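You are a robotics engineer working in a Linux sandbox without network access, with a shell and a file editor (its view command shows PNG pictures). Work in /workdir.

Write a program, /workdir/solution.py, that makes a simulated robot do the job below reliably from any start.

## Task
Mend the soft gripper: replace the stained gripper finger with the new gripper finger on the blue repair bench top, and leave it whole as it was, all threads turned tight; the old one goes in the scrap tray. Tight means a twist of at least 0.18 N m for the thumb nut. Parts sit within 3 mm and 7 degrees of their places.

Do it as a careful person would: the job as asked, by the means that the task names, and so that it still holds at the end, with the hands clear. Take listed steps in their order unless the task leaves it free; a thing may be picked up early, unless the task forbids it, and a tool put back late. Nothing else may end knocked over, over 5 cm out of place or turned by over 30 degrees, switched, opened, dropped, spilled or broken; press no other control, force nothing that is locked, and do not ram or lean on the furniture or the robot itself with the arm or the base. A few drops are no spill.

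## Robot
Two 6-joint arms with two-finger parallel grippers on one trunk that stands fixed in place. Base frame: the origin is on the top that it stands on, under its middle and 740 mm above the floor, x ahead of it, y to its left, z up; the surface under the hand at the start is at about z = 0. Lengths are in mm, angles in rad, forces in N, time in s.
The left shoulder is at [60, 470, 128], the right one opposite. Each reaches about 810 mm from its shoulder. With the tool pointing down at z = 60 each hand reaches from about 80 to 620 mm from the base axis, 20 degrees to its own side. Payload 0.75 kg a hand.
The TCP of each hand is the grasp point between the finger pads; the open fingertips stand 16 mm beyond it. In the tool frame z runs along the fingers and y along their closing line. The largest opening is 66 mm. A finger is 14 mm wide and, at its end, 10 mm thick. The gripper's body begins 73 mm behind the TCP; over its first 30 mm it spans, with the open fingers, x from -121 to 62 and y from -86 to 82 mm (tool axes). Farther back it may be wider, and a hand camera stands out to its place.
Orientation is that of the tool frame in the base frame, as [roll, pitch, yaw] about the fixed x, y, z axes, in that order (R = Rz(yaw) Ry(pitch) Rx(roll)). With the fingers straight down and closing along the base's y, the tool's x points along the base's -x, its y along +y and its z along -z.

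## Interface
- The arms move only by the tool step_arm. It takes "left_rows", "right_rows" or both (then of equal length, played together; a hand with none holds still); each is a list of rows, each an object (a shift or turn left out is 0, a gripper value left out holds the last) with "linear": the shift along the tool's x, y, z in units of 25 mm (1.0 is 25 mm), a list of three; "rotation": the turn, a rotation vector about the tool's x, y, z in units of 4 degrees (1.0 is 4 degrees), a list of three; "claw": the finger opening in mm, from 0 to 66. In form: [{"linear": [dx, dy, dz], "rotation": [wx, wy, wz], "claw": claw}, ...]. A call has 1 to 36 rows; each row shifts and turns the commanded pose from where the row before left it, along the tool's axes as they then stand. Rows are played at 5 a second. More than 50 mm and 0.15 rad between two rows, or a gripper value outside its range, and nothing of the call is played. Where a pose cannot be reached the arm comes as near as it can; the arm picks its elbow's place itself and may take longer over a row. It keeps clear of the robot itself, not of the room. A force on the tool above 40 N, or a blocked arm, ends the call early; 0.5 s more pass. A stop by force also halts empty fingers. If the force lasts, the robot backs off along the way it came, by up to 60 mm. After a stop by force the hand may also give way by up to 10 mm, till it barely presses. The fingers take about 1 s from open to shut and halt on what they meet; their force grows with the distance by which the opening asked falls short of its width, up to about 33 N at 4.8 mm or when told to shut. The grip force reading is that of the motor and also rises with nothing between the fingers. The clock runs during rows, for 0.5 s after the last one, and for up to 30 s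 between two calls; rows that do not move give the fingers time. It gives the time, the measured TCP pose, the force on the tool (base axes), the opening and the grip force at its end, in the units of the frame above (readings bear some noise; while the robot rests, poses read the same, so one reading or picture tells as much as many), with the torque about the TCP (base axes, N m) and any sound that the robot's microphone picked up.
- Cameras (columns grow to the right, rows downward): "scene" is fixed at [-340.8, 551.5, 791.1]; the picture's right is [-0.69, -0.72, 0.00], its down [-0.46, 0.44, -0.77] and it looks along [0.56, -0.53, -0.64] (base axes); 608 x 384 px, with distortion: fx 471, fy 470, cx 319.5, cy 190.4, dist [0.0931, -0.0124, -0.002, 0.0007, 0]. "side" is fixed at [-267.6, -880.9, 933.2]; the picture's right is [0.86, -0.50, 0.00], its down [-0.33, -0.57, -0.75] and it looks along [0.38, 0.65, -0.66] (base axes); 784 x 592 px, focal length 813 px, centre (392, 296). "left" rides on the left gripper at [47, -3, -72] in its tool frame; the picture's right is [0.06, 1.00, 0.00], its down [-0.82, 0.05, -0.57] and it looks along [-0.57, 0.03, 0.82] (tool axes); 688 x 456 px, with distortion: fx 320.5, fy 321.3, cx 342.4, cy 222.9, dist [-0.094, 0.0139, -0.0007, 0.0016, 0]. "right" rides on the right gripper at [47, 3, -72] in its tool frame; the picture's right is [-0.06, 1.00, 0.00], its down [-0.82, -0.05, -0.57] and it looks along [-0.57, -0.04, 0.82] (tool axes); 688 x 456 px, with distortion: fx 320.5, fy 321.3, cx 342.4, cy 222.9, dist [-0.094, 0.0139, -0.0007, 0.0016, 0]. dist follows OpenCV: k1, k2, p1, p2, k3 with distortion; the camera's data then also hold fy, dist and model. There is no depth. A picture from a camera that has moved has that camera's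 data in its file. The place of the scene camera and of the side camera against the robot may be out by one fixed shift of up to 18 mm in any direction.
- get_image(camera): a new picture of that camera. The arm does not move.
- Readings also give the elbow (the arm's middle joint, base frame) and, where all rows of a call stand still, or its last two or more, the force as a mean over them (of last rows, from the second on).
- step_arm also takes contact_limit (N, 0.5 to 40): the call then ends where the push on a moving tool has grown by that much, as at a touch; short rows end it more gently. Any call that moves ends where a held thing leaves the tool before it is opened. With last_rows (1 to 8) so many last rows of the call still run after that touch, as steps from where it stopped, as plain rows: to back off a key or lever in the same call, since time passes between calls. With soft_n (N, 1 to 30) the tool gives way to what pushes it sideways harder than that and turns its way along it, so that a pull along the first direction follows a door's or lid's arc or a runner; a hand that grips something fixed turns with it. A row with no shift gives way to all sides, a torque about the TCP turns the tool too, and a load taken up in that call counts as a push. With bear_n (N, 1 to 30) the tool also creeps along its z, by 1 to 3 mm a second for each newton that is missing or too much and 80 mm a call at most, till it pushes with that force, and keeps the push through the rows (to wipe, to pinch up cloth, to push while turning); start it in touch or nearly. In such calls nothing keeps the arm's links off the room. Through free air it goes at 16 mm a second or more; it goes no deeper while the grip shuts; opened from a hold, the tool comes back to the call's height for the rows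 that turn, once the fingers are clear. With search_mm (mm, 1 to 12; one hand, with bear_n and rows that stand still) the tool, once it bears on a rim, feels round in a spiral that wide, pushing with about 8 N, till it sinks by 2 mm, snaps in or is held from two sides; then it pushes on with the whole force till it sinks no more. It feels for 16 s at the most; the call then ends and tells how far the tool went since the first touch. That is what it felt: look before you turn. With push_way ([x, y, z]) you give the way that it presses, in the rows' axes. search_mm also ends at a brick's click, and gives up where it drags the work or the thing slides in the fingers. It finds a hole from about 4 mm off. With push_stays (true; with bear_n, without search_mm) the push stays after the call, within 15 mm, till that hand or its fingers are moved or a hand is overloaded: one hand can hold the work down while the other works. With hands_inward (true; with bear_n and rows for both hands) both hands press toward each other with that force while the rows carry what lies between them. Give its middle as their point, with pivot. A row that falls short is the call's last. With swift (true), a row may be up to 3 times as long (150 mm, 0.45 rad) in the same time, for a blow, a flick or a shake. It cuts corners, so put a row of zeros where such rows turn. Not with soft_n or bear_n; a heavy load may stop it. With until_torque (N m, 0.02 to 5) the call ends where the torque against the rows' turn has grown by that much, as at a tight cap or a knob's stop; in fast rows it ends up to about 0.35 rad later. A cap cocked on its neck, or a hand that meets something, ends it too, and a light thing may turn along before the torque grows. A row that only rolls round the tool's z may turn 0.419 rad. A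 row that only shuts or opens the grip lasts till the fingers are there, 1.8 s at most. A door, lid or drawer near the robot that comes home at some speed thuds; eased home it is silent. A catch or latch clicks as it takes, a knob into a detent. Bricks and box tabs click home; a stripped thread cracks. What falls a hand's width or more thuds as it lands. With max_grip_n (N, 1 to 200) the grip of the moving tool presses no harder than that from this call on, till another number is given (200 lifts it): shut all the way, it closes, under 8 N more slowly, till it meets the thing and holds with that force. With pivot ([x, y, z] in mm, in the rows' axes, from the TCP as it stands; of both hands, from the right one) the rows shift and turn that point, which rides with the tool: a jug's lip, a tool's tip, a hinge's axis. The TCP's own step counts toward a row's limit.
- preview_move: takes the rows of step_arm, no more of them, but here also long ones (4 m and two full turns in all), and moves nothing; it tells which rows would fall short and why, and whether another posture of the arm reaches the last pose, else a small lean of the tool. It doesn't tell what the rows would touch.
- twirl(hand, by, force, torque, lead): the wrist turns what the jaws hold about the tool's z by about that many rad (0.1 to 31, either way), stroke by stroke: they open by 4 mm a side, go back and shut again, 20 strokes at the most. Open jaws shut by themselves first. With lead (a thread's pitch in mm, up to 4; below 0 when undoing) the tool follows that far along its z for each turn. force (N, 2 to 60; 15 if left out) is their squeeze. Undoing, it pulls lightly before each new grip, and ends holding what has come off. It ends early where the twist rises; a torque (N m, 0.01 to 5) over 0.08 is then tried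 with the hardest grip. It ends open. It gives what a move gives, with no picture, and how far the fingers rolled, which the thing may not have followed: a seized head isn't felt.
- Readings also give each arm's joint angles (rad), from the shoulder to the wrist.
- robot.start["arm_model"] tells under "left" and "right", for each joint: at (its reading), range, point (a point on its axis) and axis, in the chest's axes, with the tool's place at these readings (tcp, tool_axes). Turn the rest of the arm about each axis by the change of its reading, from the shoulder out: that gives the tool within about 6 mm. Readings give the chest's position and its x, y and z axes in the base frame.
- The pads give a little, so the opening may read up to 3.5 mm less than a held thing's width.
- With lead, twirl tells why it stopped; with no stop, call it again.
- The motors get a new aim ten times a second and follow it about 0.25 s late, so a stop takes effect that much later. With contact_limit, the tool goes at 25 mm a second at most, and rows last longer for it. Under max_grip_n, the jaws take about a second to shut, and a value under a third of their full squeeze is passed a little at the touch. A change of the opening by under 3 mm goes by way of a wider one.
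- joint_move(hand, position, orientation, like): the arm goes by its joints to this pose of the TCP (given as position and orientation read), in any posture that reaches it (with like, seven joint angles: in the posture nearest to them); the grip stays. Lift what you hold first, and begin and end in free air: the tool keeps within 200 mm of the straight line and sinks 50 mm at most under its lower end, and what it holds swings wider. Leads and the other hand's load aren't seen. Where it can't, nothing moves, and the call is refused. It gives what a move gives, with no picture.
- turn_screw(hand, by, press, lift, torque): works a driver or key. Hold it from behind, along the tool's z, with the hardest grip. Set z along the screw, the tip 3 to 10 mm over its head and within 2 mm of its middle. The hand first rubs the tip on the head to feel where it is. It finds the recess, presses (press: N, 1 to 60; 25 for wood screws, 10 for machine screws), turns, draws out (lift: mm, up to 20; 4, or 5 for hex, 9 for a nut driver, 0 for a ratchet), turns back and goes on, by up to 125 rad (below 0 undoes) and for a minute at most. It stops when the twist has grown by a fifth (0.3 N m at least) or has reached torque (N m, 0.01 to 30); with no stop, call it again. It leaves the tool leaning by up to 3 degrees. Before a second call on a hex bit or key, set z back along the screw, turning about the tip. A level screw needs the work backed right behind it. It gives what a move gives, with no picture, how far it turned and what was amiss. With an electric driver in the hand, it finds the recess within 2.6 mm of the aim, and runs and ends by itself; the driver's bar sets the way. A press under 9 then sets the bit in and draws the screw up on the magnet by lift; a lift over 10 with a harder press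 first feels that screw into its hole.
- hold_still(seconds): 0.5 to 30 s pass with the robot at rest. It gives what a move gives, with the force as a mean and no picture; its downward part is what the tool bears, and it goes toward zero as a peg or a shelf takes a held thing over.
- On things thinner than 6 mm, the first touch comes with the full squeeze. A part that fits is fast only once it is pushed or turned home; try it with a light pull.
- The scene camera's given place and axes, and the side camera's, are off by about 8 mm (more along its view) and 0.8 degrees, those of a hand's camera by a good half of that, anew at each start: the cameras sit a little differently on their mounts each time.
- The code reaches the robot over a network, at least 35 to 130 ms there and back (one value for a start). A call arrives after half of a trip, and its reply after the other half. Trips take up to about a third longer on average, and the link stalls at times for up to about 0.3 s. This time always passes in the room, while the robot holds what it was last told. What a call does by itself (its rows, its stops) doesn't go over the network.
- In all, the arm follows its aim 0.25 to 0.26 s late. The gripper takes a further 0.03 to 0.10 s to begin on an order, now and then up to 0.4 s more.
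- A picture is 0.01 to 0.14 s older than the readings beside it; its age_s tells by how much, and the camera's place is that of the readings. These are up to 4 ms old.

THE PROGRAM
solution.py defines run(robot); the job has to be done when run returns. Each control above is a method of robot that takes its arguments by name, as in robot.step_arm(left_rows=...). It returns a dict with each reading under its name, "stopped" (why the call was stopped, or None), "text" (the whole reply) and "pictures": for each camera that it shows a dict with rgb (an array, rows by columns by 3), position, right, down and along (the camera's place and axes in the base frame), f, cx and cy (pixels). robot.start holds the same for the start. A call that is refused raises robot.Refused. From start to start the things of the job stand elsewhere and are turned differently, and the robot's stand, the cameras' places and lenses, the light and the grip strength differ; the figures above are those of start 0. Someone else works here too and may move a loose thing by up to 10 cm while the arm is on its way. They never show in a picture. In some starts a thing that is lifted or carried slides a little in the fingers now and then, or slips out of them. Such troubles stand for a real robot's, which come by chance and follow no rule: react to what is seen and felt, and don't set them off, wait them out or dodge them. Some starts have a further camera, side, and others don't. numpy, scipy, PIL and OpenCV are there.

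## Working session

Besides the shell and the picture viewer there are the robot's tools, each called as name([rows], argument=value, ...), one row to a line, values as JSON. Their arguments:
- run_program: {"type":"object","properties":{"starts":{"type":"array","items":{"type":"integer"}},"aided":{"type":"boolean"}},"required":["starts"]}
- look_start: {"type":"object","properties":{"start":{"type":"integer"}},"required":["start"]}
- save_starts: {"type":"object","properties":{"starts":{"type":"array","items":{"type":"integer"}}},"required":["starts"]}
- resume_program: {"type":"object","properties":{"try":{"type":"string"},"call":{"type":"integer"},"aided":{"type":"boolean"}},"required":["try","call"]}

Start 0 reads:
time_s: 0.0
left_position: [288.4, 16.0, 238.9]
left_orientation: [3.126, -0.007, 3.138]
left_force: [-0.3, 1.8, -1.2]
left_torque: [-0.05, 0.0, 0.02]
left_width: 66.0
left_grip_force: 0.1
left_joint angles: [1.105, 0.672, 0.0, 0.513, 0.0, 1.974, 1.1]
left_elbow: [165.1, 261.3, 325.9]
right_position: [377.2, -339.5, 264.1]
right_orientation: [-3.137, -0.012, -3.14]
right_force: [-0.2, 0.3, 0.4]
right_torque: [0.02, 0.0, 0.0]
right_width: 66.2
right_grip_force: 0.1
right_joint angles: [0.391, -0.04, 0.0, 1.497, 0.0, 1.698, 0.389]
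right_elbow: [103.6, -453.3, 432.5]
chest position: [-0.1, 0.1, 127.9]
chest axes: [[1.0, -0.0004, 0.0], [0.0004, 1.0, 0.0], [0.0, 0.0, 1.0]]
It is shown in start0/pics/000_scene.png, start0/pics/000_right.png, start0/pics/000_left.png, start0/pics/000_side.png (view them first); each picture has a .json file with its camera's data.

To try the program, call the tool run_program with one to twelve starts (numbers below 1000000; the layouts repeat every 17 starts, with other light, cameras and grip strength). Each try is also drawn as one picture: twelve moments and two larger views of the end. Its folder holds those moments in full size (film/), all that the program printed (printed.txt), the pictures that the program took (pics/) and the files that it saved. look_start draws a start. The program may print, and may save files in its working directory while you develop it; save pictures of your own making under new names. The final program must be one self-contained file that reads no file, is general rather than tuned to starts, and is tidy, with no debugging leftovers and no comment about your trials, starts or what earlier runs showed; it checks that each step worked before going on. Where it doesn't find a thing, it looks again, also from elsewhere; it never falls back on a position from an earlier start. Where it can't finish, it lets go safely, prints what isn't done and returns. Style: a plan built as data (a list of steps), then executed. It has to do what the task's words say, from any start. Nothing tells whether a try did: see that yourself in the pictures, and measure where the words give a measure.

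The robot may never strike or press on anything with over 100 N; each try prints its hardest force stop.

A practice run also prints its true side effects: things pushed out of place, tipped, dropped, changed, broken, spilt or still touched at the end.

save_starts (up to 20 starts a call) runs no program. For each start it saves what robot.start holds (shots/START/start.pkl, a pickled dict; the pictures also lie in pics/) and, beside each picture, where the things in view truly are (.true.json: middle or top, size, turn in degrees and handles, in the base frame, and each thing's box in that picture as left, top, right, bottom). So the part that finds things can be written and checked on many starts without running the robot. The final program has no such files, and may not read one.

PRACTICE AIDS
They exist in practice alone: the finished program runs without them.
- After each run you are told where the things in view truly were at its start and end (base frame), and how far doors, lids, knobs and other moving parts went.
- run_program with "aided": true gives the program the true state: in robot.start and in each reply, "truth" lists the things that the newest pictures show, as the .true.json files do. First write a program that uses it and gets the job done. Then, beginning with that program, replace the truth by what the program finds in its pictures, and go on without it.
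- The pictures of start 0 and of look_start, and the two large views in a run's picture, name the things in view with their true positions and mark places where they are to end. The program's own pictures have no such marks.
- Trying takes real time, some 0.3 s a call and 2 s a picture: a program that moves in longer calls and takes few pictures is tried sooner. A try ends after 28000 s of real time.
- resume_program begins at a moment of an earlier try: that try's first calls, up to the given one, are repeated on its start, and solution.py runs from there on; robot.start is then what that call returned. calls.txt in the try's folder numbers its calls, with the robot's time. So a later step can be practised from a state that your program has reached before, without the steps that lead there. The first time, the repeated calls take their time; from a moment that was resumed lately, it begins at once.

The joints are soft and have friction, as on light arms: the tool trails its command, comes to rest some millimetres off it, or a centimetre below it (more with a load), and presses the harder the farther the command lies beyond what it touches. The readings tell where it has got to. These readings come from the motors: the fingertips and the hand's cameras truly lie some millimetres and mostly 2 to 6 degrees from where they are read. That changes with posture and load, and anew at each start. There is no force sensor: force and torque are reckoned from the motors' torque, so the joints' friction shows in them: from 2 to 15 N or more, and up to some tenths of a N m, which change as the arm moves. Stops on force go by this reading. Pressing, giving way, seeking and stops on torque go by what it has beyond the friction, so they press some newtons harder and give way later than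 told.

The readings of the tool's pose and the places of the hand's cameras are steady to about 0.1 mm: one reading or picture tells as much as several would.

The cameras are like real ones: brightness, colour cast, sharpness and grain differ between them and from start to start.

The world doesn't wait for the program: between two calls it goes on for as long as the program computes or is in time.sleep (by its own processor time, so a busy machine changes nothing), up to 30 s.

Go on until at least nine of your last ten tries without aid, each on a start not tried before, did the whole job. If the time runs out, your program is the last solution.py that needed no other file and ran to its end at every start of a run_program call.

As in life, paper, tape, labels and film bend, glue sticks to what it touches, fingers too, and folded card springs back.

```bash
cd /workdir; ls -laR . | head -50; cat start0/pics/*.json; nproc; free -g; python3 -c "import cv2, scipy, numpy; print(cv2.__version__, scipy.__version__, numpy.__version__)"; pip list 2>/dev/null
```

```text
.:
total 16
drwxr-xr-x  4 agent agent 4096 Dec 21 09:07 .
drwxr-xr-x 22 root  root  4096 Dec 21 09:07 ..
drwxr-xr-x  2 agent agent 4096 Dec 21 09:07 pics
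drwxr-xr-x  3 agent agent 4096 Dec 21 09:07 start0

./pics:
total 8
drwxr-xr-x 2 agent agent 4096 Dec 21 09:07 .
drwxr-xr-x 4 agent agent 4096 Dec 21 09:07 ..

./start0:
total 12
drwxr-xr-x 3 agent agent 4096 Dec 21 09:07 .
drwxr-xr-x 4 agent agent 4096 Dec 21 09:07 ..
drwxr-xr-x 2 agent agent 4096 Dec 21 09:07 pics

./start0/pics:
total 1524
drwxr-xr-x 2 agent agent   4096 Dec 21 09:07 .
drwxr-xr-x 3 agent agent   4096 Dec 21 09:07 ..
-rw-r--r-- 1 agent agent    272 Jan  1  1970 000_left.json
-rw-r--r-- 1 agent agent 337330 Jan  1  1970 000_left.png
-rw-r--r-- 1 agent agent    276 Jan  1  1970 000_right.json
-rw-r--r-- 1 agent agent 297875 Jan  1  1970 000_right.png
-rw-r--r-- 1 agent agent    274 Jan  1  1970 000_scene.json
-rw-r--r-- 1 agent agent 303082 Jan  1  1970 000_scene.png
-rw-r--r-- 1 agent agent    197 Jan  1  1970 000_side.json
-rw-r--r-- 1 agent agent 593569 Jan  1  1970 000_side.png
{"position": [241.0, 12.6, 311.4], "right": [-0.0554, 0.9983, 0.0157], "down": [0.8215, 0.0366, 0.5691], "along": [0.5676, 0.0444, -0.8222], "f": 320.5, "cx": 342.4, "cy": 222.9, "fy": 321.3, "dist": [-0.094, 0.0139, -0.0007, 0.0016, 0], "model": "radial", "age_s": 0.047}{"position": [331.0, -336.0, 336.4], "right": [0.0586, 0.9983, -0.0057], "down": [0.8243, -0.0452, 0.5644], "along": [0.5631, -0.0378, -0.8255], "f": 320.5, "cx": 342.4, "cy": 222.9, "fy": 321.3, "dist": [-0.094, 0.0139, -0.0007, 0.0016, 0], "model": "radial", "age_s": 0.043}{"position": [-340.8, 551.5, 791.1], "right": [-0.6914, -0.7225, 0.0], "down": [-0.4601, 0.4403, -0.771], "along": [0.5571, -0.5331, -0.6368], "f": 471.0, "cx": 319.5, "cy": 190.4, "fy": 470.0, "dist": [0.0931, -0.0124, -0.002, 0.0007, 0], "model": "radial", "age_s": 0.023}{"position": [-267.6, -880.9, 933.2], "right": [0.8645, -0.5027, 0.0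], "down": [-0.3335, -0.5736, -0.7482], "along": [0.3761, 0.6468, -0.6635], "f": 813.3, "cx": 392.0, "cy": 296.0, "age_s": 0.049}2
               total        used        free      shared  buff/cache   available
Mem:               3           0           3           0           0           3
Swap:              0           0           0
4.12.0 1.16.1 2.3.5
```

View /workdir/start0/pics/000_scene.png

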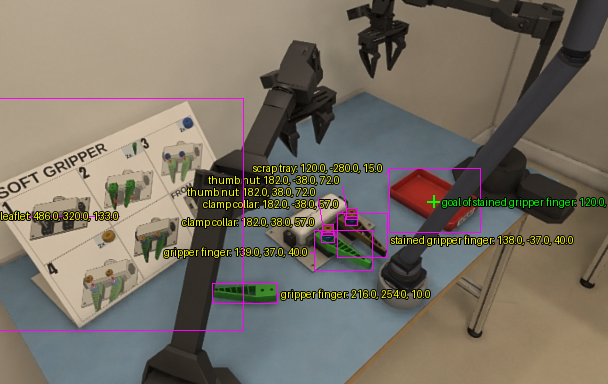

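View /workdir/start0/pics/000_right.png

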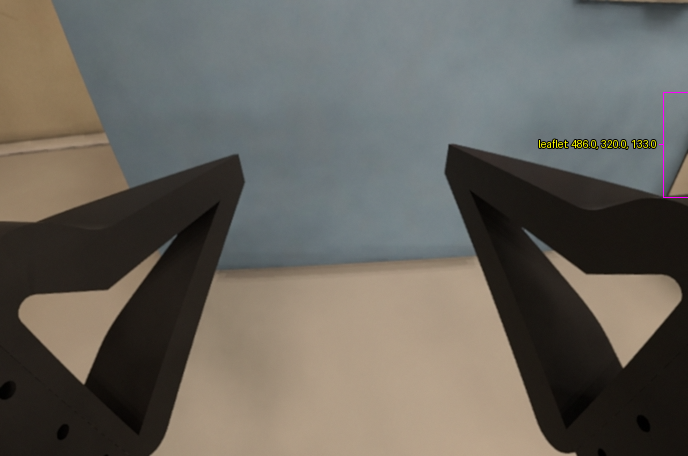

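View /workdir/start0/pics/000_left.png

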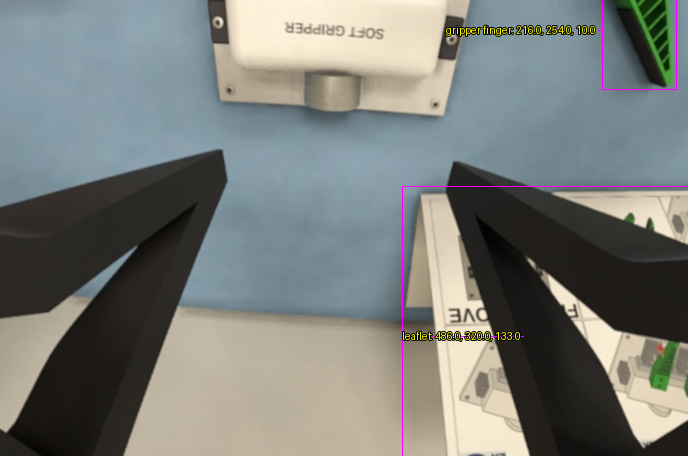

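View /workdir/start0/pics/000_side.png

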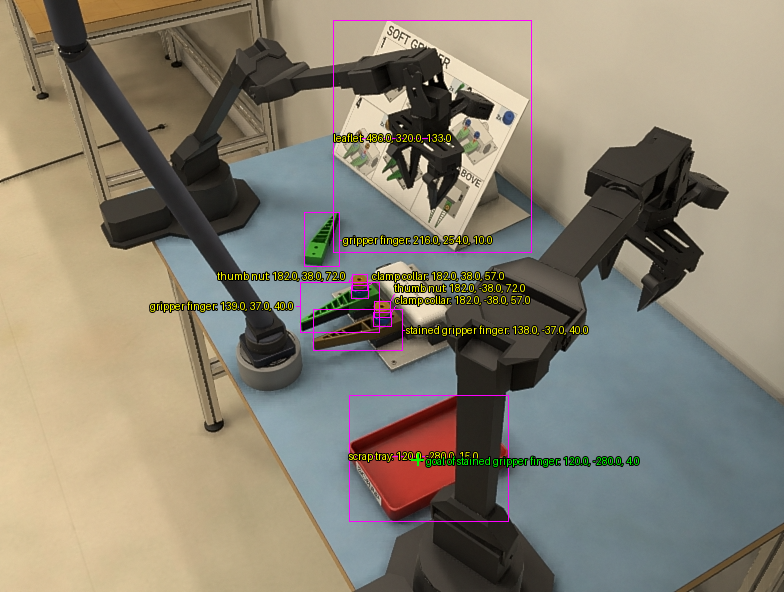

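save_starts(starts=[0,1,2,3,4,5,6,7,8,9,10,11,12,13,14,15,16])

```text
shots/0: start.pkl, pics/000_scene.true.json, pics/000_right.true.json, pics/000_left.true.json, pics/000_side.true.json
shots/1: start.pkl, pics/000_scene.true.json, pics/000_right.true.json, pics/000_left.true.json, pics/000_side.true.json
shots/2: start.pkl, pics/000_scene.true.json, pics/000_right.true.json, pics/000_left.true.json, pics/000_side.true.json
shots/3: start.pkl, pics/000_scene.true.json, pics/000_right.true.json, pics/000_left.true.json, pics/000_side.true.json
shots/4: start.pkl, pics/000_scene.true.json, pics/000_right.true.json, pics/000_left.true.json, pics/000_side.true.json
shots/5: start.pkl, pics/000_scene.true.json, pics/000_right.true.json, pics/000_left.true.json, pics/000_side.true.json
shots/6: start.pkl, pics/000_scene.true.json, pics/000_right.true.json, pics/000_left.true.json, pics/000_side.true.json
shots/7: start.pkl, pics/000_scene.true.json, pics/000_right.true.json, pics/000_left.true.json, pics/000_side.true.json
shots/8: start.pkl, pics/000_scene.true.json, pics/000_right.true.json, pics/000_left.true.json, pics/000_side.true.json
shots/9: start.pkl, pics/000_scene.true.json, pics/000_right.true.json, pics/000_left.true.json, pics/000_side.true.json
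shots/10: start.pkl, pics/000_scene.true.json, pics/000_right.true.json, pics/000_left.true.json, pics/000_side.true.json
shots/11: start.pkl, pics/000_scene.true.json, pics/000_right.true.json, pics/000_left.true.json, pics/000_side.true.json
shots/12: start.pkl, pics/000_scene.true.json, pics/000_right.true.json, pics/000_left.true.json, pics/000_side.true.json
shots/13: start.pkl, pics/000_scene.true.json, pics/000_right.true.json, pics/000_left.true.json, pics/000_side.true.json
shots/14: start.pkl, pics/000_scene.true.json, pics/000_right.true.json, pics/000_left.true.json, pics/000_side.true.json
shots/15: start.pkl, pics/000_scene.true.json, pics/000_right.true.json, pics/000_left.true.json, pics/000_side.true.json
shots/16: start.pkl, pics/000_scene.true.json, pics/000_right.true.json, pics/000_left.true.json, pics/000_side.true.json
```

```bash
cd /workdir; ls shots/0 shots/0/pics; cat shots/0/pics/000_scene.true.json; echo; python3 -c "
import pickle
d=pickle.load(open('shots/0/start.pkl','rb'))
for k,v in d.items():
    if k=='pictures':
        for c,p in v.items(): print(c,{a:(b if a!='rgb' else b.shape) for a,b in p.items()})
    else: print(k,':',v)
"
```

```text
shots/0:
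pics
start.pkl

shots/0/pics:
000_left.json
000_left.png
000_left.true.json
000_right.json
000_right.png
000_right.true.json
000_scene.json
000_scene.png
000_scene.true.json
000_side.json
000_side.png
000_side.true.json
{"time_s": 0.0, "things": [{"name": "gripper finger", "centre": [139.0, 37.0, 40.0], "size": [34.0, 143.0, 20.0], "yaw": 90.0, "tilt": 180, "foot_top_z": [30.0, 50.0], "box": [314, 230, 372, 270]}, {"name": "gripper finger", "centre": [216.0, 254.0, 10.0], "size": [34.0, 143.0, 20.0], "yaw": 141.0, "tilt": 0, "foot_top_z": [0.0, 20.0], "box": [212, 283, 277, 303]}, {"name": "clamp collar", "centre": [182.0, 38.0, 57.0], "size": [28.0, 28.0, 14.0], "yaw": -90.0, "tilt": 0, "foot_top_z": [50.0, 64.0], "box": [321, 232, 334, 242]}, {"name": "clamp collar", "centre": [182.0, -38.0, 57.0], "size": [28.0, 28.0, 14.0], "yaw": -90.0, "tilt": 0, "foot_top_z": [50.0, 64.0], "box": [345, 216, 357, 225]}, {"name": "thumb nut", "centre": [182.0, 38.0, 72.0], "size": [26.0, 26.0, 16.0], "yaw": -90.0, "tilt": 0, "foot_top_z": [64.0, 80.0], "box": [322, 224, 333, 235]}, {"name": "thumb nut", "centre": [182.0, -38.0, 72.0], "size": [26.0, 26.0, 16.0], "yaw": -90.0, "tilt": 0, "foot_top_z": [64.0, 80.0], "box": [346, 208, 357, 219]}, {"name": "stained gripper finger", "centre": [138.0, -37.0, 40.0], "size": [34.0, 143.0, 20.0], "yaw": -90.0, "tilt": 0, "foot_top_z": [30.0, 50.0], "box": [337, 213, 387, 257]}, {"name": "grip scrap", "top": [120.0, -280.0, 4.0], "size": [124.0, 184.0], "yaw": -90.0}, {"name": "scrap tray", "centre": [120.0, -280.0, 15.0], "size": [130.0, 190.0, 30.0], "yaw": -90.0, "tilt": 0, "foot_top_z": [0.0, 30.0], "box": [389, 168, 480, 232]}, {"name": "leaflet", "centre": [486.0, 320.0, 133.0], "size": [420.0, 193.0, 265.0], "yaw": -84.0, "tilt": 0, "foot_top_z":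 [0.0, 265.0], "box": [-4, 98, 243, 330]}]}
stopped : None
text : time_s: 0.0
left_position: [288.4, 16.0, 238.9]
left_orientation: [3.126, -0.007, 3.138]
left_force: [-0.3, 1.8, -1.2]
left_torque: [-0.05, 0.0, 0.02]
left_width: 66.0
left_grip_force: 0.1
left_joint angles: [1.105, 0.672, 0.0, 0.513, 0.0, 1.974, 1.1]
left_elbow: [165.1, 261.3, 325.9]
right_position: [377.2, -339.5, 264.1]
right_orientation: [-3.137, -0.012, -3.14]
right_force: [-0.2, 0.3, 0.4]
right_torque: [0.02, 0.0, 0.0]
right_width: 66.2
right_grip_force: 0.1
right_joint angles: [0.391, -0.04, 0.0, 1.497, 0.0, 1.698, 0.389]
right_elbow: [103.6, -453.3, 432.5]
chest position: [-0.1, 0.1, 127.9]
chest axes: [[1.0, -0.0004, 0.0], [0.0004, 1.0, 0.0], [0.0, 0.0, 1.0]]
time_s : 0.0
left_position : [288.4, 16.0, 238.9]
left_orientation : [3.126, -0.007, 3.138]
left_force : [-0.3, 1.8, -1.2]
left_torque : [-0.05, 0.0, 0.02]
left_width : 66.0
left_grip_force : 0.1
left_joint angles : [1.105, 0.672, 0.0, 0.513, 0.0, 1.974, 1.1]
left_elbow : [165.1, 261.3, 325.9]
right_position : [377.2, -339.5, 264.1]
right_orientation : [-3.137, -0.012, -3.14]
right_force : [-0.2, 0.3, 0.4]
right_torque : [0.02, 0.0, 0.0]
right_width : 66.2
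right_grip_force : 0.1
right_joint angles : [0.391, -0.04, 0.0, 1.497, 0.0, 1.698, 0.389]
right_elbow : [103.6, -453.3, 432.5]
chest position : [-0.1, 0.1, 127.9]
chest axes : [[1.0, -0.0004, 0.0], [0.0004, 1.0, 0.0], [0.0, 0.0, 1.0]]
scene {'position': array([-340.8,  551.5,  791.1]), 'right': array([-0.6914, -0.7225,  0.    ]), 'down': array([-0.4601,  0.4403, -0.771 ]), 'along': array([ 0.5571, -0.5331, -0.6368]), 'f': 471.0, 'cx': 319.5, 'cy': 190.4, 'fy': 470.0, 'dist': array([ 0.0931, -0.0124, -0.002 ,  0.0007,  0.    ]), 'model': 'radial', 'age_s': 0.023, 'rgb': (384, 608, 3)}
right {'position': array([ 331. , -336. ,  336.4]), 'right': array([ 0.0586,  0.9983, -0.0057]), 'down': array([ 0.8243, -0.0452,  0.5644]), 'along': array([ 0.5631, -0.0378, -0.8255]), 'f': 320.5, 'cx': 342.4, 'cy': 222.9, 'fy': 321.3, 'dist': array([-0.094 ,  0.0139, -0.0007,  0.0016,  0.    ]), 'model': 'radial', 'age_s': 0.043, 'rgb': (456, 688, 3)}
left {'position': array([241. ,  12.6, 311.4]), 'right': array([-0.0554,  0.9983,  0.0157]), 'down': array([0.8215, 0.0366, 0.5691]), 'along': array([ 0.5676,  0.0444, -0.8222]), 'f': 320.5, 'cx': 342.4, 'cy': 222.9, 'fy': 321.3, 'dist': array([-0.094 ,  0.0139, -0.0007,  0.0016,  0.    ]), 'model': 'radial', 'age_s': 0.047, 'rgb': (456, 688, 3)}
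side {'position': array([-267.6, -880.9,  933.2]), 'right': array([ 0.8645, -0.5027,  0.    ]), 'down': array([-0.3335, -0.5736, -0.7482]), 'along': array([ 0.3761,  0.6468, -0.6635]), 'f': 813.3, 'cx': 392.0, 'cy': 296.0, 'age_s': 0.049, 'rgb': (592, 784, 3)}
arm_model : {'left': {'at': [1.10444, 0.6723, 0.0, 0.51295, 0.00035, 1.97344, 1.09973], 'range': [[-3.05433, 3.05433], [-1.81514, 1.22173], [0.0, 0.0], [0.03491, 3.10669], [-3.05433, 3.05433], [-1.8326, 2.19911], [-3.05433, 3.05433]], 'point': [[60.0, 470.0, -48.0], [60.0, 470.0, 0.0], [60.0, 470.0, 0.0], [165.0, 261.5, 197.7], [248.3, 96.0, 272.9], [290.0, 13.2, 310.5], [289.1, 14.8, 205.8]], 'axis': [[0.0, 0.0, -1.0], [0.8932, 0.4497, 0.0], [0.0, 0.0, 0.0], [0.8932, 0.4497, 0.0], [-0.4167, 0.8276, -0.3761], [0.8932, 0.4496, -0.0003], [0.0079, -0.0151, 0.9999]], 'slides': [False, False, False, False, False, False, False], 'tcp': [288.5, 16.3, 110.8], 'tool_axes': [[-1.0, 0.0039, 0.0072], [0.004, 0.9999, 0.015], [-0.0072, 0.0151, -0.9999]]}, 'right': {'at': [0.39078, -0.03927, 0.0, 1.49749, -0.00035, 1.69751, 0.38834], 'range': [[-3.05433, 3.05433], [-1.81514, 1.22173], [0.0, 0.0], [0.03491, 3.10669], [-3.05433, 3.05433], [-1.8326, 2.19911], [-3.05433, 3.05433]], 'point': [[60.0, -470.0, -48.0], [60.0, -470.0, 0.0], [60.0, -470.0, 0.0], [104.1, -451.8, 302.1], [287.9, -376.1, 324.6], [379.8, -338.3, 335.8], [378.4, -338.9, 231.1]], 'axis': [[0.0, 0.0, 1.0], [-0.3809, 0.9246, 0.0], [0.0, 0.0, 0.0], [-0.3809, 0.9246, 0.0], [0.9188, 0.3785, 0.1123], [-0.3809, 0.9246, -0.0003], [-0.013, -0.0057, -0.9999]], 'slides': [False, False, False, False, False, False, False], 'tcp': [377.2, -339.4, 136.1], 'tool_axes': [[-0.9999, -0.0015, 0.0122], [-0.0016, 1.0, -0.0057], [-0.0122, -0.0057, -0.9999]]}}
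```

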